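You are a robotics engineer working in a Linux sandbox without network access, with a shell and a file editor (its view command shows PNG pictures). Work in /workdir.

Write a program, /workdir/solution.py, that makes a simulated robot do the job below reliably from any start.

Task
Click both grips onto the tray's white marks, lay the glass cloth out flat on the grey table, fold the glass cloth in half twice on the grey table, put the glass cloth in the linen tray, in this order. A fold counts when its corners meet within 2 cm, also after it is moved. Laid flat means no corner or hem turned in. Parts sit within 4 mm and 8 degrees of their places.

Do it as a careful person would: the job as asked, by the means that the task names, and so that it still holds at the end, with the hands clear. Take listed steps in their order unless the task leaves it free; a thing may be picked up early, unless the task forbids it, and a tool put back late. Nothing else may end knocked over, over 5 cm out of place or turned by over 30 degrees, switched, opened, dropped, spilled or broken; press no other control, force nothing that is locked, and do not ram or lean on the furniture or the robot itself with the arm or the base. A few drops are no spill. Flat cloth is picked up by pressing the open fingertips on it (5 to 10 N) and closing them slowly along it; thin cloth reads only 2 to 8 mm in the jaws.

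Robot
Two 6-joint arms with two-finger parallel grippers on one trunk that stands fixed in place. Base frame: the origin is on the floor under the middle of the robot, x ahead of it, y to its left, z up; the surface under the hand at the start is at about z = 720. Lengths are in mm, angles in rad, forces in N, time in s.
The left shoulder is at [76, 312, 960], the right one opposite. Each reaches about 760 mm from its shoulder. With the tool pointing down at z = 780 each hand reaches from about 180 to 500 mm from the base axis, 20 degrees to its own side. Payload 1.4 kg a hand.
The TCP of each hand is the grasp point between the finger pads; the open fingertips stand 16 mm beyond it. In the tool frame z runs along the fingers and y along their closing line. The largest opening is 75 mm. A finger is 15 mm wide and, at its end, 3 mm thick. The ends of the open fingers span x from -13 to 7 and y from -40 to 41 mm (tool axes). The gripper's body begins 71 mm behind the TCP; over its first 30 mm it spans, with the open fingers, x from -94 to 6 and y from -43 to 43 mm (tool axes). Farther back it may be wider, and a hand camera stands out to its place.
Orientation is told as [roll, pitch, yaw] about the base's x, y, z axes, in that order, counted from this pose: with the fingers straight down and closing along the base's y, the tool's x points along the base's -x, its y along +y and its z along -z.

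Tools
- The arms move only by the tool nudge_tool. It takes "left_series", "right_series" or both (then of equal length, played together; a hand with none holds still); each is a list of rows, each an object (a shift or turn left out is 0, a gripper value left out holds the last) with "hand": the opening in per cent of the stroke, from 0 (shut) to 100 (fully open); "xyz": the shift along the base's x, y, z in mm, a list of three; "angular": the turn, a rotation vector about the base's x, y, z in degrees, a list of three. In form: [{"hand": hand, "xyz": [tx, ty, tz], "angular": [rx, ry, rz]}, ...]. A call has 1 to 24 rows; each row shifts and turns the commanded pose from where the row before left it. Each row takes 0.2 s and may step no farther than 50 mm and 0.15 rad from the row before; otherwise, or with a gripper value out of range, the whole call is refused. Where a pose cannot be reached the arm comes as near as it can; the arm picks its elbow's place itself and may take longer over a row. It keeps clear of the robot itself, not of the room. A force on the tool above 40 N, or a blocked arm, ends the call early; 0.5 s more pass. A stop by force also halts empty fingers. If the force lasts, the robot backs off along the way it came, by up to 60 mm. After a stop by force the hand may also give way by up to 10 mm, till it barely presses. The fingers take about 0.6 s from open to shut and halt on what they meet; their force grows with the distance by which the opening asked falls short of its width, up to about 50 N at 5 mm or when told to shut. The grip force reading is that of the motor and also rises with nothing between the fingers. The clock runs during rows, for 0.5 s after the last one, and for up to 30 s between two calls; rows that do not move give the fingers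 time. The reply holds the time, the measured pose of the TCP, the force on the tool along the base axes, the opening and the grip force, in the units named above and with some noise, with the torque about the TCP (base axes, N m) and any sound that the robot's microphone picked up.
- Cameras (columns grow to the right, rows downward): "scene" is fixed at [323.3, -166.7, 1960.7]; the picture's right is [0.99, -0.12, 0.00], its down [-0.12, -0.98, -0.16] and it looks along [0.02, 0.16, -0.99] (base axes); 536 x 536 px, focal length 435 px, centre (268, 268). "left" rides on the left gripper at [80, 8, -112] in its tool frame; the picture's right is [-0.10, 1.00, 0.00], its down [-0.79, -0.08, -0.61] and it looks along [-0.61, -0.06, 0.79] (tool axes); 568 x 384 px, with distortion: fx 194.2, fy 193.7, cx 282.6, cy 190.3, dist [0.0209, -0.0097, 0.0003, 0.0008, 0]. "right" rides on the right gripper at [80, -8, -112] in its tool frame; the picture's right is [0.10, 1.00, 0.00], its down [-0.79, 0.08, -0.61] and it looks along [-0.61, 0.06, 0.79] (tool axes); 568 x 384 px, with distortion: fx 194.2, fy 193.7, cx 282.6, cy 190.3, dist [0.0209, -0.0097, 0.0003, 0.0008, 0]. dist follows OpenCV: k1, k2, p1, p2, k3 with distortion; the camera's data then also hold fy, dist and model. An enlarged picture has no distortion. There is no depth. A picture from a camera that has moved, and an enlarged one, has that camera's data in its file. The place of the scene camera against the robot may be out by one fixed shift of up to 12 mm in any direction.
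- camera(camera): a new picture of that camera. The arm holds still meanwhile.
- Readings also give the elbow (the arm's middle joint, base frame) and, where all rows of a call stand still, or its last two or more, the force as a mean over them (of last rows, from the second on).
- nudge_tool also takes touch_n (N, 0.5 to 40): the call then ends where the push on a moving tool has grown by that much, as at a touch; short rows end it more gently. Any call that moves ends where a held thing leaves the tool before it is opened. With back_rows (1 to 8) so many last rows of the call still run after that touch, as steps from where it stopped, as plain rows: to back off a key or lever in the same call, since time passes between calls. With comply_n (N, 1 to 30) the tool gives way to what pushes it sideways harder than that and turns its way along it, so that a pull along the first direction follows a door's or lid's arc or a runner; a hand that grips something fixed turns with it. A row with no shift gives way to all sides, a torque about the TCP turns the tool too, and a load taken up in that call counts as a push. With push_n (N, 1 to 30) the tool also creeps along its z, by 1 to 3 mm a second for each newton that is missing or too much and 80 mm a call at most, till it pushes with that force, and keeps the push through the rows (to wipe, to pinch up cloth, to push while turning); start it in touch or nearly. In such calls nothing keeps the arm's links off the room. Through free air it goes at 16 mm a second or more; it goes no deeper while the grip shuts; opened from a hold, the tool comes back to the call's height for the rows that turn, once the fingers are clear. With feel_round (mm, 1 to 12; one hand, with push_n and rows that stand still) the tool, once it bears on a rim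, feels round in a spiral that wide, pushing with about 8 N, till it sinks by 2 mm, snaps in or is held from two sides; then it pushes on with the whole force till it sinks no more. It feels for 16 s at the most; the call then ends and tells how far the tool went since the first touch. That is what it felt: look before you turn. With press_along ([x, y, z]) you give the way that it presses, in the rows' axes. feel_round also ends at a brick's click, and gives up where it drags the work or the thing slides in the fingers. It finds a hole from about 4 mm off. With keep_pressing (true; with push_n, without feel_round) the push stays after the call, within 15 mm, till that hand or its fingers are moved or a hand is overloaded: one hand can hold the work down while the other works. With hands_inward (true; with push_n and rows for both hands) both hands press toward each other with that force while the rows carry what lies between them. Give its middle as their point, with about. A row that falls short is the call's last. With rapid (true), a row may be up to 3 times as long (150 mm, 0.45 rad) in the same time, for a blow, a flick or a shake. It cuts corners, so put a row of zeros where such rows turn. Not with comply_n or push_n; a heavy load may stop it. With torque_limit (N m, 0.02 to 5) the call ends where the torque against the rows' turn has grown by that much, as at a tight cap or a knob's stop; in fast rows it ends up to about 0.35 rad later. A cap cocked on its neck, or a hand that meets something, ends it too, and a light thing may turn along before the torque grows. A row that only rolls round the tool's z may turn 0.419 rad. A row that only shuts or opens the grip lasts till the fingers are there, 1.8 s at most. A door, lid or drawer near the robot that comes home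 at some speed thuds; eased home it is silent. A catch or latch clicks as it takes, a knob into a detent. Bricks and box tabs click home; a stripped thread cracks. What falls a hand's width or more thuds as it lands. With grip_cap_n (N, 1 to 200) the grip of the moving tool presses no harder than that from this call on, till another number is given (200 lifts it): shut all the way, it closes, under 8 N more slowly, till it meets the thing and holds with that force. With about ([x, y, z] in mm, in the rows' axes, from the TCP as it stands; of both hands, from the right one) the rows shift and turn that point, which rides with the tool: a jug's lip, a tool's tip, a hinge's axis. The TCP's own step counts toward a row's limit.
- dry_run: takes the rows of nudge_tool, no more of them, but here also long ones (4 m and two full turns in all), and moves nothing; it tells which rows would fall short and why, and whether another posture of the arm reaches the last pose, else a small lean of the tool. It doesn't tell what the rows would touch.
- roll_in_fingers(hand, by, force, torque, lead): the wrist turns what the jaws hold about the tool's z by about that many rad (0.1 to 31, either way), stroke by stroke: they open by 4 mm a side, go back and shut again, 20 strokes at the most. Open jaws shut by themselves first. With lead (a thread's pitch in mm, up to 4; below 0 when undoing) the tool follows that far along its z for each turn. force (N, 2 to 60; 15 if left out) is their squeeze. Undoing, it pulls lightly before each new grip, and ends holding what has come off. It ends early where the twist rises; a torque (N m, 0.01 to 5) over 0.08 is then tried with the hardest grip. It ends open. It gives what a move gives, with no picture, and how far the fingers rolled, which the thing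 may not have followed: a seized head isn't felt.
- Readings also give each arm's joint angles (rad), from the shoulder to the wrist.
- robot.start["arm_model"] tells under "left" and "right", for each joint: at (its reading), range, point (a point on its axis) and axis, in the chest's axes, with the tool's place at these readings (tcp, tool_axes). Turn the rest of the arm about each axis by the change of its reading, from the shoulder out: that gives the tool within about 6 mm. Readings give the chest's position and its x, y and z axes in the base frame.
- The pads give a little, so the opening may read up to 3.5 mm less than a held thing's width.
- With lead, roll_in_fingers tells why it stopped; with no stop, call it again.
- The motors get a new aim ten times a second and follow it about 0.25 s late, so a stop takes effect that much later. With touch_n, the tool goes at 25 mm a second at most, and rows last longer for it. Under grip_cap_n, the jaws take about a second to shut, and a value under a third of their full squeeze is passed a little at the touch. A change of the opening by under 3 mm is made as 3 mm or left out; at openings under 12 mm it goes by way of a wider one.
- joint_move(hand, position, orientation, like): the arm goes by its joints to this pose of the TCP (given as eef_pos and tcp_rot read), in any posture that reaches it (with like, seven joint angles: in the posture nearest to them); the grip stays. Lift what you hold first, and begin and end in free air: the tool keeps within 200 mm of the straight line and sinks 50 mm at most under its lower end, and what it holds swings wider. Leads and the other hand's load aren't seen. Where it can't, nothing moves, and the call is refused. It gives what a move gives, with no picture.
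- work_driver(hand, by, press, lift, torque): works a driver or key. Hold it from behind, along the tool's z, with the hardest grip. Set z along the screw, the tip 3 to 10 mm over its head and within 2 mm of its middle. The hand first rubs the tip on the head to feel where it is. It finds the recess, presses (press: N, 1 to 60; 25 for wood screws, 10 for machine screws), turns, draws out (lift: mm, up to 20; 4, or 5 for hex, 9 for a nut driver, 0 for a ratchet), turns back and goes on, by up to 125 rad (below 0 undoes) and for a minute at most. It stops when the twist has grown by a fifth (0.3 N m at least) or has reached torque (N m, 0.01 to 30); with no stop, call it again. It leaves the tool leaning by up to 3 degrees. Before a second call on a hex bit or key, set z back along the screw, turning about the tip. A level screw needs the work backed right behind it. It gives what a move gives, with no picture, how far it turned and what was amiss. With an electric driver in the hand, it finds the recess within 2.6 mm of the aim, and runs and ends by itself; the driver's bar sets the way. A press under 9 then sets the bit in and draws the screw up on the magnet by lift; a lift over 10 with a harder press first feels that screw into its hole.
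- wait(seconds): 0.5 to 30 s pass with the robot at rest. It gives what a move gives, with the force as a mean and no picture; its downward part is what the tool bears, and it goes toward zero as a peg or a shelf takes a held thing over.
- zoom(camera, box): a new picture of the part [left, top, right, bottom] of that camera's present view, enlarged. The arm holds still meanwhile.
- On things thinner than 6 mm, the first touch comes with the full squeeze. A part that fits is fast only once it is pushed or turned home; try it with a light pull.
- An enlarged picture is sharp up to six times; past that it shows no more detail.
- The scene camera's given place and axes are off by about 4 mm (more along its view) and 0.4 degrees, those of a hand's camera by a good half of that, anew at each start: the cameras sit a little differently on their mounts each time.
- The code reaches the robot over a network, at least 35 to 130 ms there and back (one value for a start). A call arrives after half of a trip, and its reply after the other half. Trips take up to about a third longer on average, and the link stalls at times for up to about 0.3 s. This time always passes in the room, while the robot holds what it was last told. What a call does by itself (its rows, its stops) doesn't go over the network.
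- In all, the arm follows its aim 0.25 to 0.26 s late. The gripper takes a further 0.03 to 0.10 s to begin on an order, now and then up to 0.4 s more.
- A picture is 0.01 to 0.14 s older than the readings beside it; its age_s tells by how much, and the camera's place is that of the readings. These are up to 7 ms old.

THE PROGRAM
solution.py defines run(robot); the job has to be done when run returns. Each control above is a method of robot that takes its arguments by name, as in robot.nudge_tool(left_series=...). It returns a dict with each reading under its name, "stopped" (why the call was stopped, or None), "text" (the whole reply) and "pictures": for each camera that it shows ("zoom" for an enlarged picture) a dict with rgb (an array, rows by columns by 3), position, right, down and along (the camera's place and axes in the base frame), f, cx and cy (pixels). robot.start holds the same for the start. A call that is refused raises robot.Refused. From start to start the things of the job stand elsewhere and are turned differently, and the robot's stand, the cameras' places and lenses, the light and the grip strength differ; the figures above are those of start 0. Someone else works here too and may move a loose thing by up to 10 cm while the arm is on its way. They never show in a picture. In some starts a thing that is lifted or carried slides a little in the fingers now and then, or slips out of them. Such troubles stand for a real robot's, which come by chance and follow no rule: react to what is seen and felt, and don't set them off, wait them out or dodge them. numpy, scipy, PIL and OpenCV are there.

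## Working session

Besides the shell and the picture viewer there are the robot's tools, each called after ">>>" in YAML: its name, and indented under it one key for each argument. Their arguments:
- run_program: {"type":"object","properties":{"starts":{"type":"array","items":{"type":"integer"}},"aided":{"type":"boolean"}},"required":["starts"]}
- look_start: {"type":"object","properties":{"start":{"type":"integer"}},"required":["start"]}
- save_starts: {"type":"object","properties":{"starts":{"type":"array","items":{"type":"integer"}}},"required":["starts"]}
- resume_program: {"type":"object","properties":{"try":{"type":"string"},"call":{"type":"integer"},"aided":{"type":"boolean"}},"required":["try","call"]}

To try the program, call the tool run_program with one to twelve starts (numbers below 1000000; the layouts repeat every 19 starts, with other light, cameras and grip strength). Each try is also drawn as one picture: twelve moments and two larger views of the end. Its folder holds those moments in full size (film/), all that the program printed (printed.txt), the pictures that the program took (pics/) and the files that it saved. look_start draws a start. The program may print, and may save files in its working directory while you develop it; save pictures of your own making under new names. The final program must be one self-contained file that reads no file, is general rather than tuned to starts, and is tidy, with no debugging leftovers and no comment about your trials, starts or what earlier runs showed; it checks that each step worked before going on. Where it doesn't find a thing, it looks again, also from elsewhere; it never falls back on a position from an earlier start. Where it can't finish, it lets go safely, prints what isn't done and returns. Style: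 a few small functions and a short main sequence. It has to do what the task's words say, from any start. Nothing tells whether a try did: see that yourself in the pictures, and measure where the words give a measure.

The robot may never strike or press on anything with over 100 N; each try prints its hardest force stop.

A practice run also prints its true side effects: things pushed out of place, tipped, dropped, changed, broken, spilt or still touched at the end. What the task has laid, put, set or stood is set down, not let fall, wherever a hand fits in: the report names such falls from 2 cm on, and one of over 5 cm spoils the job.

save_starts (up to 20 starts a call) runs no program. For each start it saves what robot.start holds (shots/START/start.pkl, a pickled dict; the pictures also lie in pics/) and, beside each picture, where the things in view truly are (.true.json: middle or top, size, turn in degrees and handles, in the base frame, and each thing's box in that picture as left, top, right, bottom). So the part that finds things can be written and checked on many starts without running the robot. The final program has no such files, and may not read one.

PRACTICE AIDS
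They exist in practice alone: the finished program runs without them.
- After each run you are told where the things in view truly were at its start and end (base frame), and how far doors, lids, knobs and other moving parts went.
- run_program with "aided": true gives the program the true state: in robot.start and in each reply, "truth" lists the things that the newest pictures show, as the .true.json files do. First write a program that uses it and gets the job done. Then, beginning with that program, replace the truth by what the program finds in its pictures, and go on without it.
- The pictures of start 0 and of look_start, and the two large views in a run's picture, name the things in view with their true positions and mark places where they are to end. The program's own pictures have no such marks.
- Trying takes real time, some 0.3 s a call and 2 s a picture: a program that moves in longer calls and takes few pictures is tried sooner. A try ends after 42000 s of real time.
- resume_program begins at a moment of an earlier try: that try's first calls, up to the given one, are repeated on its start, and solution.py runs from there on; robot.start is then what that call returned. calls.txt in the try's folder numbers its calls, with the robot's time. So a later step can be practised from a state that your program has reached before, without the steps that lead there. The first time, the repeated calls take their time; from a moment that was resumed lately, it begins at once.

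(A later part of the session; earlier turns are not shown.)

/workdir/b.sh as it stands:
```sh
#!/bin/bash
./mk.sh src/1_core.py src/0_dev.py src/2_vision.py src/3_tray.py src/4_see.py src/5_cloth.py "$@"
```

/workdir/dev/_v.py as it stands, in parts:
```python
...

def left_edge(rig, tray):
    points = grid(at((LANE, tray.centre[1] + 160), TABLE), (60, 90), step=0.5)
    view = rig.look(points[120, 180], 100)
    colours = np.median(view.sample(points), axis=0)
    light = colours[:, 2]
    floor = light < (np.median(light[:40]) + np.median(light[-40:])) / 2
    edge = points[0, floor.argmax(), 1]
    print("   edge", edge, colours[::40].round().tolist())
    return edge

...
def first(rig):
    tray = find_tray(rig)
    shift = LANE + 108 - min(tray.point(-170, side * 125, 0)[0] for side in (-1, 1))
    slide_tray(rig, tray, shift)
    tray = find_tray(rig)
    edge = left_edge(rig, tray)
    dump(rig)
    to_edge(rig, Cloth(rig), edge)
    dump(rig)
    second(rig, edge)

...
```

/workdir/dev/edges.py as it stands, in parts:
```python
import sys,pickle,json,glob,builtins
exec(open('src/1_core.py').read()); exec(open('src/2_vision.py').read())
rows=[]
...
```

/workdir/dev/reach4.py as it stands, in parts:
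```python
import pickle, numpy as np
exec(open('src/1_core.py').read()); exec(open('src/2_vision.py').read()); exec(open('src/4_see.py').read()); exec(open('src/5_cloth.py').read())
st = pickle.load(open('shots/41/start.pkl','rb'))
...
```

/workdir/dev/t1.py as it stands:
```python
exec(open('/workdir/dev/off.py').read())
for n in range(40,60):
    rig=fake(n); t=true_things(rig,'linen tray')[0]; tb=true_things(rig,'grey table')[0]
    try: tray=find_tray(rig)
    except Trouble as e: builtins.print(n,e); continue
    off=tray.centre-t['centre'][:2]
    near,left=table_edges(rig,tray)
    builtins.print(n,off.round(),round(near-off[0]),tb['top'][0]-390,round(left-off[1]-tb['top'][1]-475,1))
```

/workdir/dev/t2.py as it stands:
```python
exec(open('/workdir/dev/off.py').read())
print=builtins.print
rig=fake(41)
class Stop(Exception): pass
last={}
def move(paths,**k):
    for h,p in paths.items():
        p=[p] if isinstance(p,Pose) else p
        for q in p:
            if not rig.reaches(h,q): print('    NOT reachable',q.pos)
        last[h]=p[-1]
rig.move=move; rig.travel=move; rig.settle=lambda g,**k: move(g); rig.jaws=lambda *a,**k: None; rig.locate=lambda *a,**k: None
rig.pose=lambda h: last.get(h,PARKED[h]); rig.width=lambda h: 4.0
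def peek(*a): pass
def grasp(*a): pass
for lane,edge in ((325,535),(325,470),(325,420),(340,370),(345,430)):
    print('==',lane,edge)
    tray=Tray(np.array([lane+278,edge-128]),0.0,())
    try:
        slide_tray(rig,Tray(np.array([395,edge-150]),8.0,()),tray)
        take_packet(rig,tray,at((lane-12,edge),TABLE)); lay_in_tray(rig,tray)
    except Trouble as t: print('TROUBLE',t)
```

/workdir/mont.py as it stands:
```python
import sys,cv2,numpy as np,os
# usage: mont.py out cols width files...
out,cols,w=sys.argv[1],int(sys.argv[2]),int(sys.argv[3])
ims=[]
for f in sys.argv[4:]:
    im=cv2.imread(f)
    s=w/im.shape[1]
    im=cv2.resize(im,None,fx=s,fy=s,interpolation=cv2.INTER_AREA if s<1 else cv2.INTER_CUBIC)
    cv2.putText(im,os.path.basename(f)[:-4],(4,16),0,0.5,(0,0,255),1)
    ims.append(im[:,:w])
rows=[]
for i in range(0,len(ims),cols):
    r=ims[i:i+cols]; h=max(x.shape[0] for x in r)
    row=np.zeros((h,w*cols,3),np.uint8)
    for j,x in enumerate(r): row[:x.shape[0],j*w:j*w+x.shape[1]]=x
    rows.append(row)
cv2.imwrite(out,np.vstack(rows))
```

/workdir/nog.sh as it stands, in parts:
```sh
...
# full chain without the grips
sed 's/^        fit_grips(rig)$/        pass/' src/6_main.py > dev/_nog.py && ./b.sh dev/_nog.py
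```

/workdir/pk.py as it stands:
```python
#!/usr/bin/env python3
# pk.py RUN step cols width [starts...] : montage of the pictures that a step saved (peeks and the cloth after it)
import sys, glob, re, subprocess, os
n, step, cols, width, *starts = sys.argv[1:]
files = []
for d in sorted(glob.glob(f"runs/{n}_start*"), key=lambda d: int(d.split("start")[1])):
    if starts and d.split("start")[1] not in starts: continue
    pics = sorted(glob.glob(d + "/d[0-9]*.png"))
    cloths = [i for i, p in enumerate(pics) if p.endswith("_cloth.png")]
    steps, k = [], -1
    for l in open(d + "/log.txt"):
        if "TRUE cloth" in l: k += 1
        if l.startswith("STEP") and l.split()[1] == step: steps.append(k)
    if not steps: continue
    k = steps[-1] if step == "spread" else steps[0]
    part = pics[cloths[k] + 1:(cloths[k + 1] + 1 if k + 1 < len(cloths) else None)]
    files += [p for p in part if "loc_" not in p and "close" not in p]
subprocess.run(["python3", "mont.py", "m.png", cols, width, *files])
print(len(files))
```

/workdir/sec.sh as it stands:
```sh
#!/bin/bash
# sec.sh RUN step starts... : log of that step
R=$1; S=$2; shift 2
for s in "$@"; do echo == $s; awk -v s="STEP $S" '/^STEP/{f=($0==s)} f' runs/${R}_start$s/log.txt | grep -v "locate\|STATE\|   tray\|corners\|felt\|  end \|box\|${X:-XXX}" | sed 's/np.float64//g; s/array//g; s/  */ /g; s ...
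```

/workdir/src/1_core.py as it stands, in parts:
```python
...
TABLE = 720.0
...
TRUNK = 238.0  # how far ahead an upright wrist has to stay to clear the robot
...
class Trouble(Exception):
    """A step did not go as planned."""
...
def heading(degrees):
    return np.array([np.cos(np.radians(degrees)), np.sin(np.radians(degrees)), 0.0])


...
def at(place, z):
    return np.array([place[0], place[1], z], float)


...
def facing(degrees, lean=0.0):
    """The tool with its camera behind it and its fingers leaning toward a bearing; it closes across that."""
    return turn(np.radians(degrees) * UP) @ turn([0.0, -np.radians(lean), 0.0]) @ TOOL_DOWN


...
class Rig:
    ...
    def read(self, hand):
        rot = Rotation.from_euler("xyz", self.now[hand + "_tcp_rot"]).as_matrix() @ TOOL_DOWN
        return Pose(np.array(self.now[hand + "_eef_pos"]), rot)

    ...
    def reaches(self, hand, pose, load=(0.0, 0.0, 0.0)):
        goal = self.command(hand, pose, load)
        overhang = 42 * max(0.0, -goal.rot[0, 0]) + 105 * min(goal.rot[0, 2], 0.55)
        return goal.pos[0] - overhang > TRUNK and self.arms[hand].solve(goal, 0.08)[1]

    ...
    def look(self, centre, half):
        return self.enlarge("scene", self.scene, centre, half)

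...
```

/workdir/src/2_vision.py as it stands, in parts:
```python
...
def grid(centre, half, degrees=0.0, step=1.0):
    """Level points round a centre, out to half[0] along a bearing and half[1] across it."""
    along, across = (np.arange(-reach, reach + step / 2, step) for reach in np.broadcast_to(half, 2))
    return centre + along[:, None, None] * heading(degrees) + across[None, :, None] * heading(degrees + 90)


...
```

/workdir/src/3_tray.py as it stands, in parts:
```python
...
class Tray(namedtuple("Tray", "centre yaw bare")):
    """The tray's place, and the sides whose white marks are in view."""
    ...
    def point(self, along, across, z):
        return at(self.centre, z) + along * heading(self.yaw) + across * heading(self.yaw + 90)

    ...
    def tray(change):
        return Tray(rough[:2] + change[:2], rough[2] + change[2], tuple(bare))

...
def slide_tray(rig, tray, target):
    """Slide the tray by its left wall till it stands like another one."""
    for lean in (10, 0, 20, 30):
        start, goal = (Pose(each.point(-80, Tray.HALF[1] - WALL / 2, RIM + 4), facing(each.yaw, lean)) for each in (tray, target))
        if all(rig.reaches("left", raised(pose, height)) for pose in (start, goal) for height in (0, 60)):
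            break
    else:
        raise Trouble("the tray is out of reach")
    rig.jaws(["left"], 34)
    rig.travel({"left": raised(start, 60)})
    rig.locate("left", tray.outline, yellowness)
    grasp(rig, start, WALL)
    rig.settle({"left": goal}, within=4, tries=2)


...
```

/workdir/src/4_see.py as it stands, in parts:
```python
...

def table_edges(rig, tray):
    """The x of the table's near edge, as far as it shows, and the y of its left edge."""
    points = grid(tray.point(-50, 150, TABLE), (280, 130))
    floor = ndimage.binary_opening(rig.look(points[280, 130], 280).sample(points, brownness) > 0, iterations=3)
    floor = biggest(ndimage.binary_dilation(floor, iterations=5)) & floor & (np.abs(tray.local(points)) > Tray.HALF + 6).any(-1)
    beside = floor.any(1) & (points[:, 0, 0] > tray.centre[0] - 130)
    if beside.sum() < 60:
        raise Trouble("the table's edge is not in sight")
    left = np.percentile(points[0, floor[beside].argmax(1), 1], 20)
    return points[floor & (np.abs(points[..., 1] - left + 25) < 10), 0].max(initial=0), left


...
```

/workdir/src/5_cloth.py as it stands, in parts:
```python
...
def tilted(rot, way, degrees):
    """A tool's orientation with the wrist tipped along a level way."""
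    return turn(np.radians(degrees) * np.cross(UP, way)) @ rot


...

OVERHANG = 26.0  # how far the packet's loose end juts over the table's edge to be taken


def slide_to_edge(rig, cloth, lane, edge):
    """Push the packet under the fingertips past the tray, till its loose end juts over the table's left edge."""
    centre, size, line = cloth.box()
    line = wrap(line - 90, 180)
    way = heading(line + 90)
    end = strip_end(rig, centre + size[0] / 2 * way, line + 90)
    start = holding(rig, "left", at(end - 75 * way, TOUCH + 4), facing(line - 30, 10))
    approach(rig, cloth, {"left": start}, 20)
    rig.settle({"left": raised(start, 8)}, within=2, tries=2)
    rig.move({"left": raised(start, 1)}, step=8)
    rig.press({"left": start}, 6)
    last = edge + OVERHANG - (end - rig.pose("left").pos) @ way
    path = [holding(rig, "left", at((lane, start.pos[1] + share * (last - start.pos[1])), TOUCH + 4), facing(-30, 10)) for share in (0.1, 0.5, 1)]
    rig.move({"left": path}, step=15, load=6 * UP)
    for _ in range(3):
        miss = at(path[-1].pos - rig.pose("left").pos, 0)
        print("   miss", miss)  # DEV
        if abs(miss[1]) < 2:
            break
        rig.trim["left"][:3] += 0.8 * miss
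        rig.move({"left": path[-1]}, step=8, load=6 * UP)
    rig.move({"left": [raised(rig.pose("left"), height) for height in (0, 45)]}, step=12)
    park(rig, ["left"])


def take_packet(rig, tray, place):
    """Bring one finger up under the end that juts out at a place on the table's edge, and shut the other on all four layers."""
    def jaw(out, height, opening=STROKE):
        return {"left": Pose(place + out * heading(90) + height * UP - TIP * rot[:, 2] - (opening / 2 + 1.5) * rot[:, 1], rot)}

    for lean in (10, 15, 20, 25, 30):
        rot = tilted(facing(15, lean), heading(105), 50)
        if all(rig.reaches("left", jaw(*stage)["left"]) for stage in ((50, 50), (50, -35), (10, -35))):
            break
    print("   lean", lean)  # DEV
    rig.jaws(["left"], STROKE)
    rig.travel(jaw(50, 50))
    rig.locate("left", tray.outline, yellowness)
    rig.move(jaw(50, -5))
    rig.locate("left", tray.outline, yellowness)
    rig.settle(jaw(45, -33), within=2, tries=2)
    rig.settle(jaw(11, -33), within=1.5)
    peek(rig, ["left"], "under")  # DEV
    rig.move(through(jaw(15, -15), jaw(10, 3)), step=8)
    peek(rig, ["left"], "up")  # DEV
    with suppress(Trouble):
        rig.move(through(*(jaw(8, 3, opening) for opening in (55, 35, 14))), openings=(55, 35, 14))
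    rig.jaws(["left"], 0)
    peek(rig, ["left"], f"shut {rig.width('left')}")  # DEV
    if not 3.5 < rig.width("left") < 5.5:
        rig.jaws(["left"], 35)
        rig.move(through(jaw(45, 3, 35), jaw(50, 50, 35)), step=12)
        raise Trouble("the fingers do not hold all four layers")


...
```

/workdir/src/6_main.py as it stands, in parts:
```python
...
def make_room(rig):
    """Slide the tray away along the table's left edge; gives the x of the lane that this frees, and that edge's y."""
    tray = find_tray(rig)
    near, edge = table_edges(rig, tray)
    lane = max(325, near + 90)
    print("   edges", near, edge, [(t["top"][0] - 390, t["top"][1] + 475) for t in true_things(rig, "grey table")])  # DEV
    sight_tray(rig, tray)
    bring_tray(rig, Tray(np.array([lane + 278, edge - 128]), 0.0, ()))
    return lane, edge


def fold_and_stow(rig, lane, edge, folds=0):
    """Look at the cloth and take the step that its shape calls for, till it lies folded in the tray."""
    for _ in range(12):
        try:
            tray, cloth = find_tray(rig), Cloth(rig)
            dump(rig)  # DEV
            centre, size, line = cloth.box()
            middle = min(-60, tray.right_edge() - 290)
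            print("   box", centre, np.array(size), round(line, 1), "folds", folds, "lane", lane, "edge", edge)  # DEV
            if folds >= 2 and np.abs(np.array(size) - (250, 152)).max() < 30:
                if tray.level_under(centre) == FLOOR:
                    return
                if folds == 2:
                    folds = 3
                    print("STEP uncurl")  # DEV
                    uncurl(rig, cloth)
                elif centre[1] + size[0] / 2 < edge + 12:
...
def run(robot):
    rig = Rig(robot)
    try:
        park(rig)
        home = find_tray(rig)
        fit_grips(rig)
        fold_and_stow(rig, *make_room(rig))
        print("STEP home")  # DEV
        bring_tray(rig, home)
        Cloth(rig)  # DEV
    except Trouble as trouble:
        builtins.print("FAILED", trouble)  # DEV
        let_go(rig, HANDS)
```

```bash
cd /workdir; python3 - <<'E'
def sub(path, old, new, count=1):
    s=open(path).read(); assert old in s, (path, old[:60]); open(path,'w').write(s.replace(old,new,count))
sub('src/1_core.py','''        return goal.pos[0] - overhang > TRUNK and self.arms''','''        beside = abs((goal.pos + goal.rot @ (94, 0, -112))[1]) > 520  # the camera is past the trunk's end
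        return (beside or goal.pos[0] - overhang > TRUNK) and self.arms''')
sub('src/4_see.py','''def table_edges(rig, tray):
    """The x of the table's near edge, as far as it shows, and the y of its left edge."""
    points = grid(tray.point(-50, 150, TABLE), (280, 130))
    floor = ndimage.binary_opening(rig.look(points[280, 130], 280)''','''def left_edge(rig, tray):
    """The y at which the floor shows beside the table, left of the tray."""
    points = grid(tray.point(50, 170, TABLE), (180, 130))
    floor = ndimage.binary_opening(rig.look(points[180, 130], 180)''')
sub('src/4_see.py','''    beside = floor.any(1) & (points[:, 0, 0] > tray.centre[0] - 130)
    if beside.sum() < 60:
        raise Trouble("the table's edge is not in sight")
    left = np.percentile(points[0, floor[beside].argmax(1), 1], 20)
    return points[floor & (np.abs(points[..., 1] - left + 25) < 10), 0].max(initial=0), left
''','''    if floor.any(1).sum() < 60:
        raise Trouble("the table's edge is not in sight")
    return np.percentile(points[0, floor[floor.any(1)].argmax(1), 1], 20)
''')
sub('src/5_cloth.py','OVERHANG = 26.0','LANE = 345.0  # the x along which the packet is pushed past the tray\nOVERHANG = 26.0')
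sub('src/5_cloth.py','def slide_to_edge(rig, cloth, lane, edge):','def slide_to_edge(rig, cloth, edge):')
sub('src/5_cloth.py','at((lane, start.pos[1]','at((LANE, start.pos[1]')
sub('src/5_cloth.py','''    for lean in (10, 15, 20, 25, 30):
        rot = tilted(facing(15, lean), heading(105), 50)
        if all(rig.reaches("left", jaw(*stage)["left"]) for stage in ((50, 50), (50, -35), (10, -35))):
            break
''','''    for lean in (10, 15, 20, 25, 30, 5, 0):
        rot = tilted(facing(15, lean), heading(105), 50)
        if all(rig.reaches("left", jaw(*stage)["left"]) for stage in ((50, 50), (50, -35), (10, -35))):
            break
    else:
        raise Trouble("the table's edge is out of reach")
''')
sub('src/6_main.py','''gives the x of the lane that this frees, and that edge's y."""''','''gives that edge's y."""''')
sub('src/6_main.py','''    near, edge = table_edges(rig, tray)
    lane = max(325, near + 90)
    print("   edges", near, edge,''','''    edge = left_edge(rig, tray)
    print("   edges", edge,''')
sub('src/6_main.py','''Tray(np.array([lane + 278, edge - 128]), 0.0, ()))
    return lane, edge''','''Tray(np.array([LANE + 276, edge - 132]), 0.0, ()))
    return edge''')
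sub('src/6_main.py','def fold_and_stow(rig, lane, edge,','def fold_and_stow(rig, edge,')
sub('src/6_main.py','"lane", lane, ','')
sub('src/6_main.py','slide_to_edge(rig, cloth, lane, edge)','slide_to_edge(rig, cloth, edge)')
sub('src/6_main.py','fold_and_stow(rig, *make_room(rig))','fold_and_stow(rig, make_room(rig))')
E
sed -i 's/for lane,edge in .*/for lane,edge in ((345,545),(345,500),(345,460),(345,420),(345,360)):/; s/lane+278,edge-128/lane+276,edge-132/' dev/t2.py; python3 dev/t2.py 2>&1 | sed 's/  */ /g' | cut -c1-100 | grep -v "130. -80\|170. 520" | tr '\n' ';'; sed -i 's/near,left=table_edges/near=0;left=left_edge/' dev/t1.py;  python3 dev/t1.py | grep -v "tray \[" | awk '{print $NF}' | tr '\n' ' '; cat st.py
```

```text
== 345 545;TROUBLE the tray is out of reach;== 345 500; lean 10; holding left [ 491. 382. 1036.5] -7 -10; holding left [475. 382. 986.5] 0 -5; holding left [569. 382. 926.5] -7 0; holding left [651. 382. 831.5] -14 0; holding left [694. 382. 781.5] -21 0; holding left [706. 382. 759.5] -21 -10; holding left [713. 382. 759.5] -28 0; holding left [719. 382. 759.5] -28 0; holding left [741. 382. 759.5] -35 0; holding left [744. 382. 786.5] -35 0; holding left [736. 382. 831.5] -35 0;== 345 460; lean 10; holding left [ 491. 342. 1036.5] -7 0; holding left [569. 342. 926.5] 0 -5; holding left [651. 342. 831.5] -14 0; holding left [694. 342. 781.5] -21 0; holding left [706. 342. 759.5] -21 0; holding left [713. 342. 759.5] -28 0; holding left [719. 342. 759.5] -28 0; holding left [741. 342. 759.5] -35 0; holding left [744. 342. 786.5] -35 0; holding left [736. 342. 831.5] -35 0;== 345 420; lean 10; holding left [ 491. 302. 1036.5] -7 0; holding left [651. 302. 831.5] -14 0; holding left [694. 302. 781.5] -21 0; holding left [706. 302. 759.5] -21 0; holding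 left [713. 302. 759.5] -21 -10; holding left [719. 302. 759.5] -28 0; holding left [741. 302. 759.5] -35 0; holding left [744. 302. 786.5] -35 0; holding left [736. 302. 831.5] -35 0;== 345 360; lean 10; holding left [ 491. 242. 1036.5] -7 0; holding left [651. 242. 831.5] -14 0; holding left [694. 242. 781.5] -21 0; holding left [706. 242. 759.5] -21 0; holding left [713. 242. 759.5] -28 0; holding left [719. 242. 759.5] -28 0; holding left [741. 242. 759.5] -35 0; holding left [744. 242. 786.5] -35 0; holding left [736. 242. 831.5] -35 0;10.1 9.2 8.3 6.4 4.5 5.9 10.7 10.3 9.7 12.0 10.1 9.5 5.4 7.2 9.1 10.0 7.2 5.4 5.6 8.1 #!/usr/bin/env python3
# st.py NNN... : one line per step of each try
import sys, glob, re, numpy as np
for n in sys.argv[1:]:
    for d in sorted(glob.glob(f"runs/{n}_start*"), key=lambda d: int(d.split("start")[1])):
        out, step, extra, t = [], "grips", [], ""
        for l in open(d + "/log.txt"):
            if l.startswith("STEP"): step = l.split()[1]; extra = []
            elif "peek pinched" in l: extra.append("w" + re.search(r"\[(.*?)\]", l).group(1).replace(", ", "/"))
            elif "LOPSIDED" in l: extra.append("lop" + "/".join(re.findall(r"-?\d+\.\d", l.replace("float64", ""))))
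            elif l.startswith("Looking again"): extra.append("!" + l[15:60].strip())
            elif l.startswith("STATE"): t = l.split()[1]
            elif "TRUE cloth" in l and step:
                c = np.array(eval(l[l.index("[["):l.index("]]") + 2])); op = float(l[l.index("]]") + 2:].split()[0]); top = float(l[l.index("]]") + 2:].split()[1])
                D = lambda i, j: np.linalg.norm(c[i] - c[j])
                if step == "spread": r = f"{op} h{top - 720:.0f}"
                elif step == "fold1": r = f"{(c[0] - c[1]).tolist()}{(c[3] - c[2]).tolist()} {D(0,1):.0f}/{D(3,2):.0f}".replace(" ", "", 4)
                elif step == "grips": r = ""
                else: r = f"{(c[0] - c[3]).tolist()}{(c[1] - c[2]).tolist()} {D(0,3):.0f}/{D(1,2):.0f}|{D(0,1):.0f}/{D(3,2):.0f}|{D(0,2):.0f}/{D(1,3):.0f}".replace(" ", "", 4)
                out.append(" ".join([step, *extra, r]).strip()); step = None
        if step: out.append(" ".join([step, *extra, "?"]))
        print(d[5:], "t", t, " ; ".join(out))
```

```bash
cd /workdir; sed -i 's/for lean in (10, 0, 20, 30):/for lean in (10, 15, 20, 5, 25, 0, 30):/' src/3_tray.py; sed -i 's/edge - 132\]/min(edge - 132, 378)]/; s/middle = min(-60, /middle = min(-45, /' src/6_main.py; sed -i 's/edge-132\]/min(edge-132,378)]/; s/\[395,edge-150\]),8.0/[395,edge-170]),-4.0/' dev/t2.py; python3 dev/t2.py 2>&1 | sed 's/  */ /g' | cut -c1-100 | grep -v "130. -80\|170. 520" | head -20 | tr '\n' ';'; sed -i 's/elif "LOPSIDED" in l:.*/elif "peek shut" in l: extra.append("w" + l.split()[2])/; s/if l.startswith("STEP"): step = l.split()\[1\]; extra = \[\]/if l.startswith("STEP"): step = l.split()[1]; extra = []/' st.py; ./b.sh src/6_main.py
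```

```text
== 345 545; lean 20; holding left [325.9 521.7 764.5] 0 -5; holding left [325.9 467.7 849.5] 0 -5; holding left [325.9 397.7 936.5] 0 -5; holding left [ 491. 392. 1036.5] -14 -5; holding left [475. 392. 986.5] -7 -5; holding left [516. 392. 959.5] -7 0; holding left [569. 392. 926.5] -7 0; holding left [651. 392. 831.5] -14 -5; holding left [694. 392. 781.5] -21 -10; holding left [706. 392. 759.5] -21 -25; holding left [713. 392. 759.5] -28 -5; holding left [719. 392. 759.5] -28 -10; holding left [741. 392. 759.5] -35 -10; holding left [744. 392. 786.5] -35 -10; holding left [736. 392. 831.5] -35 -5;== 345 500; lean 10; holding left [ 491. 382. 1036.5] -7 -10;built
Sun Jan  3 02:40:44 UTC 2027
```

>>> run_program:
  starts: [40,45,47,52,54,59]
  aided: true

```text
start 40: the program ran to its end; ended at 485 s after 450 calls; force stops 0; side effects: none; picture: runs/156_start40/film.png
truly, at the start (base frame, mm): linen tray middle [405.0, 291.0, 740.0], turned -80.0 degrees; tray grip middle [352.0, 303.0, 736.0], turned -80.0 degrees; tray grip middle [457.0, 280.0, 736.0], turned -80.0 degrees; glass cloth middle [439.0, -218.0, 738.0], its own corners [[384.0, -104.0, 721.0], [526.0, -128.0, 721.0], [432.0, -250.0, 743.0], [275.0, -310.0, 722.0]], 30% lying open; grey table top [547.0, -11.0, 720.0], turned -90.0 degrees; linen tray top [405.0, 291.0, 725.0], turned 10.0 degrees
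truly, at the end (base frame, mm): linen tray middle [622.0, 345.0, 740.0], turned -91.0 degrees; tray grip middle [459.0, 346.0, 759.0], turned -91.0 degrees; tray grip middle [785.0, 343.0, 759.0], turned -91.0 degrees; glass cloth middle [619.0, 358.0, 729.0], its own corners [[741.0, 441.0, 727.0], [742.0, 433.0, 726.0], [726.0, 438.0, 737.0], [727.0, 443.0, 733.0]], 26% lying open; grey table top [547.0, -11.0, 720.0], turned -90.0 degrees; linen tray top [622.0, 345.0, 725.0], turned -1.0 degrees
FAILED the cloth is not folded in the tray

start 45: the program ran to its end; ended at 1074 s after 1022 calls; force stops 0; side effects: none; picture: runs/156_start45/film.png
truly, at the start (base frame, mm): linen tray middle [392.0, 319.0, 740.0], turned -91.0 degrees; tray grip middle [343.0, 340.0, 736.0], turned -91.0 degrees; tray grip middle [442.0, 298.0, 736.0], turned -91.0 degrees; glass cloth middle [439.0, -218.0, 738.0], its own corners [[384.0, -104.0, 721.0], [526.0, -128.0, 721.0], [432.0, -250.0, 743.0], [275.0, -310.0, 722.0]], 30% lying open; grey table top [547.0, -11.0, 720.0], turned -90.0 degrees; linen tray top [392.0, 319.0, 725.0], turned -1.0 degrees
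truly, at the end (base frame, mm): linen tray middle [605.0, 342.0, 740.0], turned -90.0 degrees; tray grip middle [442.0, 344.0, 759.0], turned -91.0 degrees; tray grip middle [768.0, 341.0, 759.0], turned -90.0 degrees; glass cloth middle [452.0, -72.0, 721.0], its own corners [[280.0, 166.0, 721.0], [607.0, 179.0, 721.0], [625.0, -313.0, 722.0], [291.0, -323.0, 721.0]], 99% lying open; grey table top [547.0, -11.0, 720.0], turned -90.0 degrees; linen tray top [605.0, 342.0, 725.0], turned 0.0 degrees
FAILED the cloth is not folded in the tray

start 47: the program ran to its end; ended at 499 s after 484 calls; force stops 0; side effects: none; picture: runs/156_start47/film.png
truly, at the start (base frame, mm): linen tray middle [505.0, 218.0, 740.0], turned -92.0 degrees; tray grip middle [456.0, 240.0, 736.0], turned -92.0 degrees; tray grip middle [555.0, 196.0, 736.0], turned -92.0 degrees; glass cloth middle [539.0, -318.0, 738.0], its own corners [[484.0, -204.0, 721.0], [626.0, -228.0, 721.0], [532.0, -350.0, 743.0], [375.0, -410.0, 722.0]], 30% lying open; grey table top [647.0, -111.0, 720.0], turned -90.0 degrees; linen tray top [505.0, 218.0, 725.0], turned -2.0 degrees
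truly, at the end (base frame, mm): linen tray middle [515.0, 224.0, 740.0], turned -89.0 degrees; tray grip middle [352.0, 222.0, 759.0], turned -89.0 degrees; tray grip middle [678.0, 226.0, 759.0], turned -89.0 degrees; glass cloth middle [524.0, 234.0, 730.0], its own corners [[642.0, 310.0, 729.0], [646.0, 306.0, 726.0], [638.0, 307.0, 730.0], [640.0, 295.0, 731.0]], 25% lying open; grey table top [647.0, -111.0, 720.0], turned -90.0 degrees; linen tray top [515.0, 224.0, 725.0], turned 1.0 degrees

start 52: the program ran to its end; ended at 587 s after 613 calls; force stops 0; side effects: none; picture: runs/156_start52/film.png
truly, at the start (base frame, mm): linen tray middle [449.0, 234.0, 740.0], turned -84.0 degrees; tray grip middle [398.0, 249.0, 736.0], turned -84.0 degrees; tray grip middle [501.0, 220.0, 736.0], turned -84.0 degrees; glass cloth middle [489.0, -268.0, 738.0], its own corners [[434.0, -154.0, 721.0], [576.0, -178.0, 721.0], [482.0, -300.0, 743.0], [325.0, -360.0, 722.0]], 30% lying open; grey table top [597.0, -61.0, 720.0], turned -90.0 degrees; linen tray top [449.0, 234.0, 725.0], turned 6.0 degrees
truly, at the end (base frame, mm): linen tray middle [609.0, 287.0, 740.0], turned -91.0 degrees; tray grip middle [446.0, 290.0, 759.0], turned -90.0 degrees; tray grip middle [772.0, 284.0, 759.0], turned 89.0 degrees; glass cloth middle [614.0, 296.0, 728.0], its own corners [[742.0, 373.0, 728.0], [737.0, 370.0, 726.0], [728.0, 367.0, 735.0], [730.0, 371.0, 732.0]], 26% lying open; grey table top [597.0, -61.0, 720.0], turned -90.0 degrees; linen tray top [609.0, 287.0, 725.0], turned -1.0 degrees
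FAILED the cloth is not folded in the tray

start 54: the program ran to its end; ended at 468 s after 469 calls; force stops 0; side effects: none; picture: runs/156_start54/film.png
truly, at the start (base frame, mm): linen tray middle [400.0, 364.0, 740.0], turned -94.0 degrees; tray grip middle [352.0, 388.0, 736.0], turned -94.0 degrees; tray grip middle [448.0, 340.0, 736.0], turned -94.0 degrees; glass cloth middle [439.0, -168.0, 738.0], its own corners [[384.0, -54.0, 721.0], [526.0, -78.0, 721.0], [432.0, -200.0, 743.0], [275.0, -260.0, 722.0]], 30% lying open; grey table top [547.0, 39.0, 720.0], turned -90.0 degrees; linen tray top [400.0, 364.0, 725.0], turned -4.0 degrees
truly, at the end (base frame, mm): linen tray middle [615.0, 385.0, 740.0], turned -90.0 degrees; tray grip middle [452.0, 385.0, 759.0], turned -90.0 degrees; tray grip middle [778.0, 385.0, 759.0], turned -90.0 degrees; glass cloth middle [640.0, 396.0, 730.0], its own corners [[750.0, 491.0, 729.0], [750.0, 488.0, 726.0], [746.0, 470.0, 736.0], [748.0, 473.0, 735.0]], 27% lying open; grey table top [547.0, 39.0, 720.0], turned -90.0 degrees; linen tray top [615.0, 385.0, 725.0], turned 0.0 degrees
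FAILED the cloth is not folded in the tray

start 59: the program ran to its end; ended at 181 s after 173 calls; force stops 0; side effects: none; picture: runs/156_start59/film.png
truly, at the start (base frame, mm): linen tray middle [405.0, 291.0, 740.0], turned -80.0 degrees; tray grip middle [352.0, 303.0, 736.0], turned -80.0 degrees; tray grip middle [457.0, 280.0, 736.0], turned -80.0 degrees; glass cloth middle [439.0, -218.0, 738.0], its own corners [[384.0, -104.0, 721.0], [526.0, -128.0, 721.0], [432.0, -250.0, 743.0], [275.0, -310.0, 722.0]], 30% lying open; grey table top [547.0, -11.0, 720.0], turned -90.0 degrees; linen tray top [405.0, 291.0, 725.0], turned 10.0 degrees
truly, at the end (base frame, mm): linen tray middle [636.0, 346.0, 740.0], turned -90.0 degrees; tray grip middle [473.0, 347.0, 759.0], turned -91.0 degrees; tray grip middle [799.0, 345.0, 759.0], turned -91.0 degrees; glass cloth middle [439.0, -218.0, 738.0], its own corners [[384.0, -104.0, 721.0], [526.0, -128.0, 721.0], [432.0, -250.0, 743.0], [275.0, -310.0, 722.0]], 30% lying open; grey table top [547.0, -11.0, 720.0], turned -90.0 degrees; linen tray top [636.0, 346.0, 725.0], turned 0.0 degrees
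FAILED the cloth is not folded in the tray
```

```bash
cd /workdir; ./st.py 156
```

```text
156_start40 t 412.7 grips ; spread 0.41 h63 ; spread w2.1 w2.1 0.99 h8 ; fold1 w2.1 w2.7 [-8,2,1][-4,2,1] 8/5 ; fold2 w4.2 [-4,6,-13][2,10,-17] 15/20|9/7|21/16 ; uncurl [-2,6,-3][1,3,-7] 7/8|8/6|10/8 ; slide [-3,3,-9][2,-2,-15] 10/15|10/6|15/13 ; stow w3.9 !the tray is not in sight. !the tray is not in sight. !the tray is not in sight. !the tray is not in sight. !the tray is not in sight. ?
156_start45 t 987.7 grips ; spread 0.4 h64 ; spread w2.2 w2.2 0.99 h7 ; spread w2.3 w2.2 0.99 h7 ; spread w1.9 w2.2 0.99 h7 ; spread w2.6 w2.2 0.98 h7 ; spread w2.2 w2.0 1.0 h7 ; spread w2.8 w2.2 0.99 h8 ; spread w2.8 w2.5 0.97 h19 ; spread w2.6 w2.3 0.98 h7 ; spread w2.2 w2.2 1.0 h7 ; spread w2.8 w2.2 1.0 h7 ; spread w2.8 w2.2 ?
156_start47 t 441.9 grips ; spread 0.42 h55 ; spread w2.2 w2.7 0.98 h12 ; fold1 w2.2 w2.5 [-6,-1,2][-5,5,5] 6/9 ; fold2 w3.9 [-19,1,-3][-6,7,-6] 19/11|7/8|14/14 ; uncurl [-17,2,-2][-5,9,-4] 17/11|5/9|13/13 ; slide [-17,2,-2][-5,6,-7] 17/10|6/8|12/13 ; stow w5.2 [2,14,-2][7,-2,-5] 14/9|6/12|5/12 ; home [2,15,-2][8,-1,-4] 15/9|6/12|5/13
156_start52 t 539.1 grips ; spread 0.42 h61 ; spread w2.2 w2.6 0.99 h10 ; fold1 w2.2 w2.2 [-9,4,1][-7,9,4] 10/12 ; fold2 w4.5 [-10,14,-15][-6,10,-20] 23/23|10/6|28/18 ; uncurl [-7,8,-2][-5,1,-7] 11/9|11/7|16/4 ; slide [-7,9,-6][-5,1,-10] 13/11|11/7|18/7 ; stow w3.5 !the fingers do not hold all four layers. [-6,8,-6][-6,2,-10] 12/12|9/7|17/7 ; stow w3.5 !the fingers do not hold all four layers. [-5,8,-5][-6,3,-9] 11/11|8/7|16/6 ; stow w3.5 !the fingers do not hold all four layers. [-5,8,-4][-6,2,-9] 10/11|8/6|15/6 ; stow w3.2 !the fingers do not hold all four layers. [-5,9,-3][-6,2,-9] 11/11|8/6|15/5 ; stow w3.5 !the fingers do not hold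 all four layers. [-5,9,-4][-7,2,-9] 11/12|8/6|15/7 ; stow w3.8 ?
156_start54 t 398.3 grips ; spread 0.4 h58 ; spread w2.0 w2.2 0.98 h8 ; fold1 w2.2 w2.0 [-8,4,1][-1,4,2] 9/5 ; fold2 w6.2 [-19,2,-10][-15,-1,-14] 22/21|9/5|26/16 ; uncurl [-19,-2,-8][-16,-4,-11] 21/20|7/3|24/17 ; slide [-20,-4,-8][-15,-6,-12] 22/20|8/2|24/18 ; stow w4.0 !the tray is not in sight. !the tray is not in sight. !the tray is not in sight. !the tray is not in sight. !the tray is not in sight. ?
156_start59 t 173.7 grips ; spread !no two corners lie open. ?
```

```bash
cd /workdir; L=""; for s in 40 47 52 54; do D=runs/156_start$s; L="$L $(ls $D/d*peek.png | tail -5) $(ls $D/film/*.png | tail -1)"; done; python3 mont.py m.png 6 266 $L; for s in 40 47 52 54; do grep "peek shut\|peek hang\|peek low\|lean" runs/156_start$s/log.txt | tail -4 | sed 's/  */ /g' | cut -c1-150; done
```

```text
 lean 10
 peek shut 3.9 [[340, 481, 743]] c0 [273 496 730] 0-3 [ -1 8 -10] 1-2 [ 4 8 -23] 0-1 [-8 2 9] 3-2 [-3 2 -4]
 peek hang [[473, 355, 987]] c0 [471 438 981] 0-3 [37 17 14] 1-2 [62 14 13] 0-1 [-21 10 1] 3-2 [4 7 0]
 peek low [[701, 353, 759]] c0 [716 437 764] 0-3 [ 9 -3 7] 1-2 [21 -8 -3] 0-1 [-7 9 5] 3-2 [ 5 4 -5]
 lean 10
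 peek shut 5.2 [[332, 376, 743]] c0 [272 394 728] 0-3 [-15 6 -6] 1-2 [-4 4 -4] 0-1 [-2 0 1] 3-2 [ 9 -2 3]
 peek hang [[468, 250, 987]] c0 [473 329 986] 0-3 [ 8 15 0] 1-2 [21 0 -1] 0-1 [-6 4 -2] 3-2 [ 7 -11 -3]
 peek low [[697, 246, 759]] c0 [712 326 762] 0-3 [ 8 16 -1] 1-2 [14 -2 -2] 0-1 [-2 4 -1] 3-2 [ 4 -14 -2]
 lean 10
 peek shut 3.8 [[333, 414, 743]] c0 [260 440 728] 0-3 [-5 9 -3] 1-2 [ -6 4 -15] 0-1 [-3 6 5] 3-2 [-4 1 -7]
 peek hang [[467, 285, 988]] c0 [450 377 986] 0-3 [4 5 6] 1-2 [30 10 -2] 0-1 [-19 2 5] 3-2 [ 7 7 -3]
 peek low [[695, 280, 759]] c0 [707 369 768] 0-3 [5 3 5] 1-2 [19 5 -7] 0-1 [-6 1 10] 3-2 [ 8 3 -2]
 lean 20
 peek shut 4.0 [[338, 533, 745]] c0 [261 541 730] 0-3 [-17 3 -11] 1-2 [-15 0 -24] 0-1 [-5 3 9] 3-2 [-3 0 -4]
 peek hang [[472, 398, 992]] c0 [454 481 989] 0-3 [16 30 0] 1-2 [43 39 -1] 0-1 [-15 1 1] 3-2 [12 10 0]
 peek low [[699, 399, 762]] c0 [710 484 770] 0-3 [16 17 6] 1-2 [45 13 18] 0-1 [-14 8 1] 3-2 [15 4 13]
```

View /workdir/m.png

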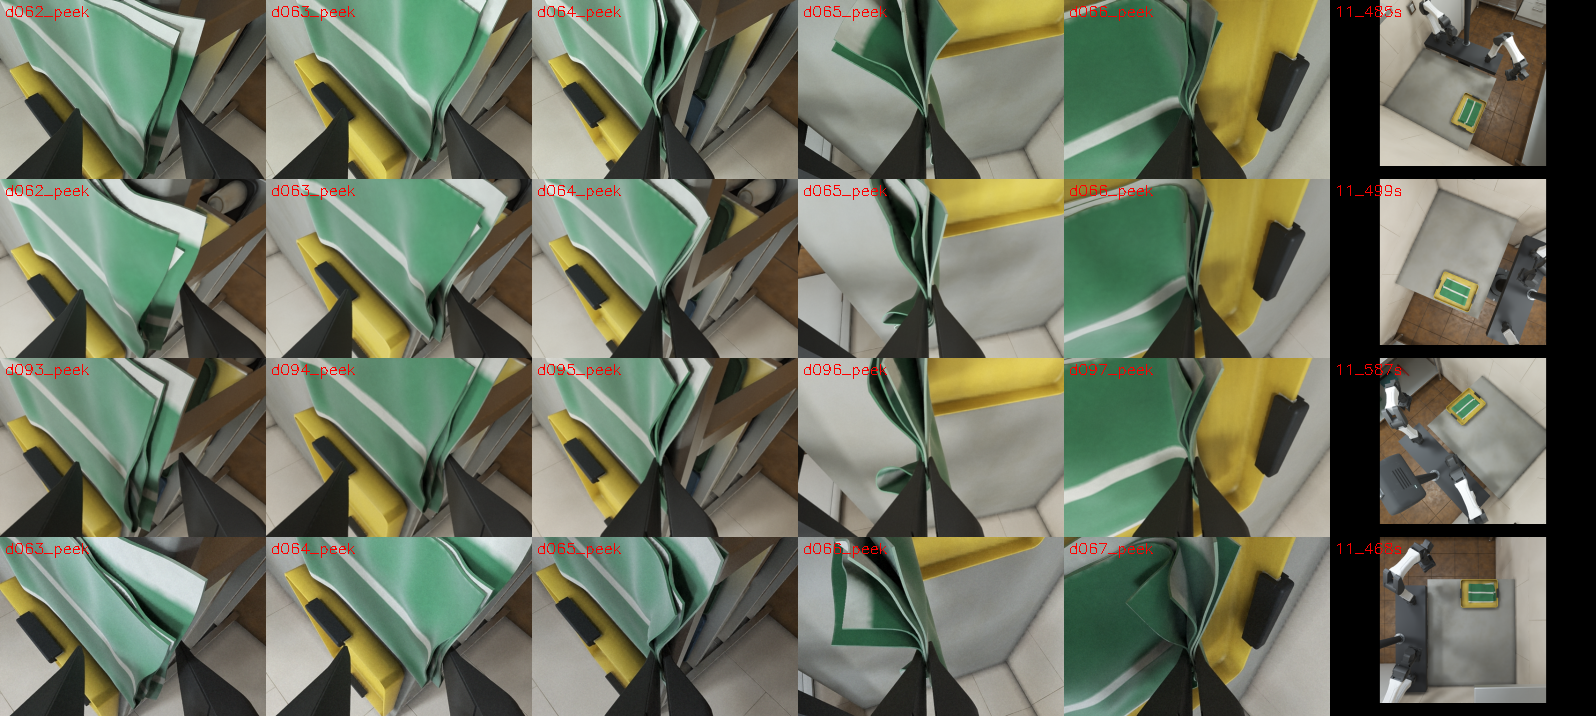

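```bash
cd /workdir; X="note" ./sec.sh 156 fold2 47 54 40 52 | cut -c1-150; ./pk.py 156 fold2 5 320 40 47 52 54
```

```text
== 47
STEP fold2
 peek pressed [[433, -417, 737]] c0 [353 69 723] 0-3 [ 2 489 -3] 1-2 [ 3 495 0] 0-1 [-6 -1 2] 3-2 [-5 5 5]
 peek gathered [[434, -415, 737]] c0 [352 56 722] 0-3 [ -4 489 -2] 1-2 [ -3 495 0] 0-1 [-6 -1 1] 3-2 [-5 5 3]
 shut [([2.9, 2.4, 3.4])]
 peek pinched [3.9] [[431, -415, 755]] c0 [352 46 722] 0-3 [-15 476 -19] 1-2 [ -6 487 0] 0-1 [-6 -2 1] 3-2 [ 3 9 20]
 aside -7.1 20
 at -66 excess 14.0 stripe 6.0
 aside -5.3 20
 at -45 excess -1.0 stripe 6.0
 aside 6.4 20
 peek opened [[435, 3, 755]] c0 [352 46 723] 0-3 [-23 11 -27] 1-2 [-17 85 -6] 0-1 [-6 -2 2] 3-2 [ 0 72 23]
 T [[352, 46, 723], [358, 48, 721], [364, 41, 727], [371, 45, 726]] 0.26 743.0  [ 6.6 11. 8.1 19.3 13.6 14.2] {}
== 54
STEP fold2
 peek pressed [[436, -273, 737]] c0 [351 207 722] 0-3 [ 3 495 -1] 1-2 [ 10 495 0] 0-1 [-8 4 1] 3-2 [-1 4 2]
 peek gathered [[436, -269, 737]] c0 [349 197 723] 0-3 [ -2 494 0] 1-2 [ 5 495 0] 0-1 [-8 3 2] 3-2 [-1 4 2]
 shut [([1.9, 2.8, 2.5])]
 peek pinched [6.2] [[435, -272, 755]] c0 [350 194 723] 0-3 [ -2 493 -7] 1-2 [ 3 492 -4] 0-1 [-8 3 2] 3-2 [-3 2 5]
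 aside -16.1 20
 holding right [426.7 126.2 796.5] 7 5
 at -66 excess 17.0 stripe 4.6
 aside -4.1 20
 holding right [425. 151.7 796.5] 7 10
 at -40 excess 2.0 stripe 4.6
 aside -1.9 10
 holding right [424. 157.7 754.5] 7 10
 peek opened [[425, 157, 755]] c0 [350 194 723] 0-3 [-22 29 -38] 1-2 [-20 79 -6] 0-1 [-8 3 2] 3-2 [-6 53 34]
 holding right [424.6 192.7 752.5] 14 15
 holding right [424.7 198.7 771.5] 14 15
 holding right [424.7 198.7 806.5] 14 20
 T [[351, 206, 723], [359, 202, 721], [374, 203, 735], [370, 204, 733]] 0.27 739.0  [ 9.2 20.5 4.6 21.6 26.1 16.4] {}
== 40
STEP fold2
 peek pressed [[431, -306, 737]] c0 [360 179 722] 0-3 [ 8 495 0] 1-2 [ 13 495 0] 0-1 [-8 2 1] 3-2 [-3 2 1]
 peek gathered [[430, -302, 738]] c0 [357 168 722] 0-3 [ 0 493 0] 1-2 [ 5 494 0] 0-1 [-8 1 1] 3-2 [-3 2 1]
 shut [([1. , 1.8, 3.2])]
 peek pinched [4.2] [[430, -305, 758]] c0 [357 168 722] 0-3 [ -7 490 -2] 1-2 [ -4 491 0] 0-1 [-8 1 1] 3-2 [-5 2 3]
 aside -15.9 20
 holding right [423.8 95.2 796.5] 0 5
 at -66 excess 8.0 stripe 8.4
 aside -1.2 20
 holding right [425.3 107.2 796.5] 0 5
 at -54 excess 2.0 stripe 8.4
 aside 1.8 20
 holding right [429.7 113.1 754.5] 0 5
 peek opened [[431, 113, 759]] c0 [357 168 722] 0-3 [ 0 62 -19] 1-2 [ 2 68 -7] 0-1 [-8 1 1] 3-2 [-6 7 13]
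 holding right [430.3 148.1 752.5] 7 10
 holding right [430.4 154.1 771.5] 7 10
 holding right [430.4 154.1 806.5] 7 15
 T [[357, 171, 722], [366, 170, 721], [364, 160, 738], [361, 165, 735]] 0.26 740.0  [ 9.1 19.8 6.6 14.9 20.6 15.7] {}
== 52
STEP fold2
 peek pressed [[440, -377, 737]] c0 [341 116 722] 0-3 [-11 491 -3] 1-2 [ -8 496 0] 0-1 [-9 4 1] 3-2 [-6 9 4]
 peek gathered [[441, -372, 738]] c0 [340 107 722] 0-3 [-16 491 1] 1-2 [-15 496 0] 0-1 [-9 4 1] 3-2 [-8 9 0]
 shut [([2.8, 2.2, 3.7])]
 peek pinched [4.5] [[441, -376, 758]] c0 [340 96 722] 0-3 [-20 485 -6] 1-2 [-23 484 0] 0-1 [-9 4 1] 3-2 [-12 3 7]
 aside -10.1 20
 at -66 excess 14.0 stripe 1.1
 aside -6.6 20
 at -45 excess 0.0 stripe 1.1
 aside -1.2 20
 peek opened [[424, 43, 760]] c0 [341 97 722] 0-3 [-11 61 -20] 1-2 [-8 66 -7] 0-1 [-9 5 1] 3-2 [-6 10 14]
 T [[341, 97, 722], [350, 92, 721], [356, 82, 741], [351, 83, 737]] 0.26 742.0  [10.3 23.2 6.5 22.8 28.5 18.4] {}
20
```

View /workdir/m.png

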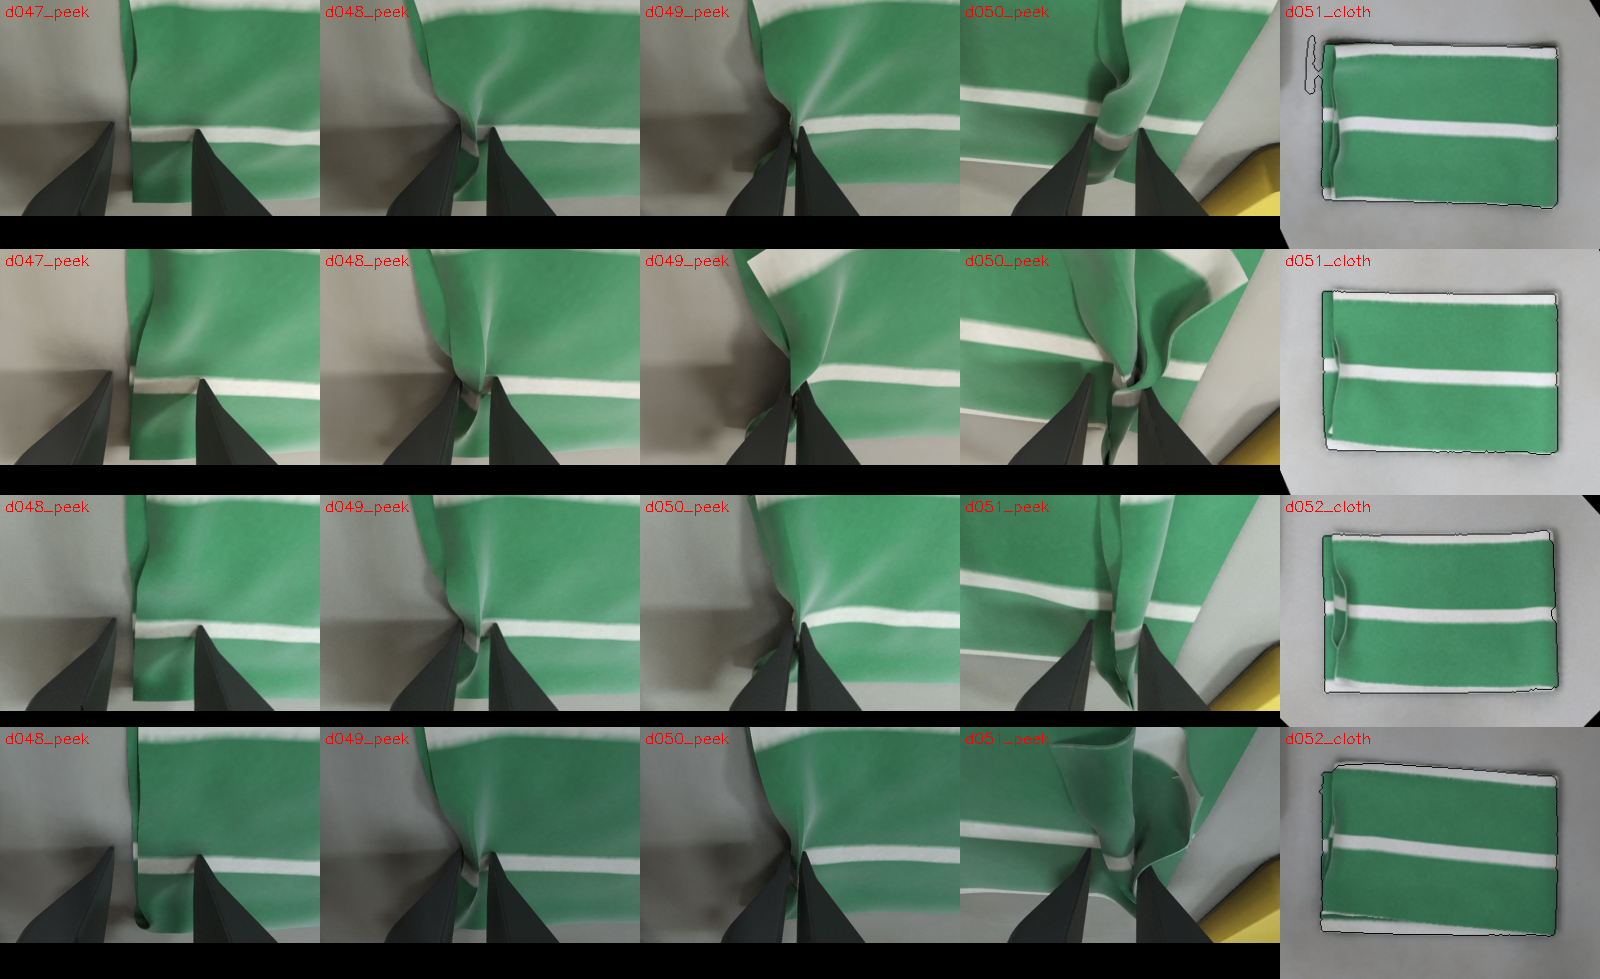

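```bash
cd /workdir; ls runs/156_start54/pics | wc -l; ls runs/156_start54/pics | tail -8; cat runs/156_start54/pics/$(ls runs/156_start54/pics | grep right.json | tail -1) | head -c 700; grep -n "STATE\|STEP" runs/156_start54/log.txt | cut -c1-40; grep -v nudge runs/156_start54/calls.txt | awk '$2>290 && $2<345' | tr '\n' ';'
```

```text
328
489_zoom.json
489_zoom.png
495_zoom.json
495_zoom.png
500_zoom.json
500_zoom.png
505_zoom.json
505_zoom.png
{"position": [321.0, 131.8, 823.5], "right": [-0.0509, 0.9967, 0.0639], "down": [0.492, -0.0307, 0.87], "along": [0.8691, 0.0756, -0.4888], "f": 194.2, "cx": 282.6, "cy": 190.3, "fy": 193.7, "dist": [0.0209, -0.0097, 0.0003, 0.0008, 0], "model": "radial", "age_s": 0.044}63:STATE 135.4 {'state': [0.00081, 0.000
66:STEP spread
74:STATE 160.1 {'state': [0.00366, 0.001
77:STEP spread
100:STATE 243.0 {'state': [0.00214, 0.01
104:STEP fold1
125:STATE 303.3 {'state': [-0.02036, 0.0
127:STEP fold2
153:STATE 353.9 {'state': [-0.02072, 0.0
155:STEP uncurl
164:STATE 375.7 {'state': [-0.01351, 0.0
166:STEP slide
174:STATE 398.3 {'state': [-0.01746, 0.0
176:STEP stow
308 290.4 s zoom;309 290.5 s camera;315 303.3 s zoom;316 303.4 s zoom;317 303.8 s zoom;318 303.9 s zoom;321 307.9 s camera;323 309.2 s camera;327 312.0 s camera;332 316.4 s zoom;333 316.5 s camera;336 320.5 s zoom;337 320.5 s camera;341 328.6 s zoom;342 328.7 s camera;343 328.8 s zoom;346 334.5 s camera;348 336.9 s zoom;349 336.9 s camera;351 338.1 s zoom;352 338.1 s camera;353 338.2 s camera;
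```

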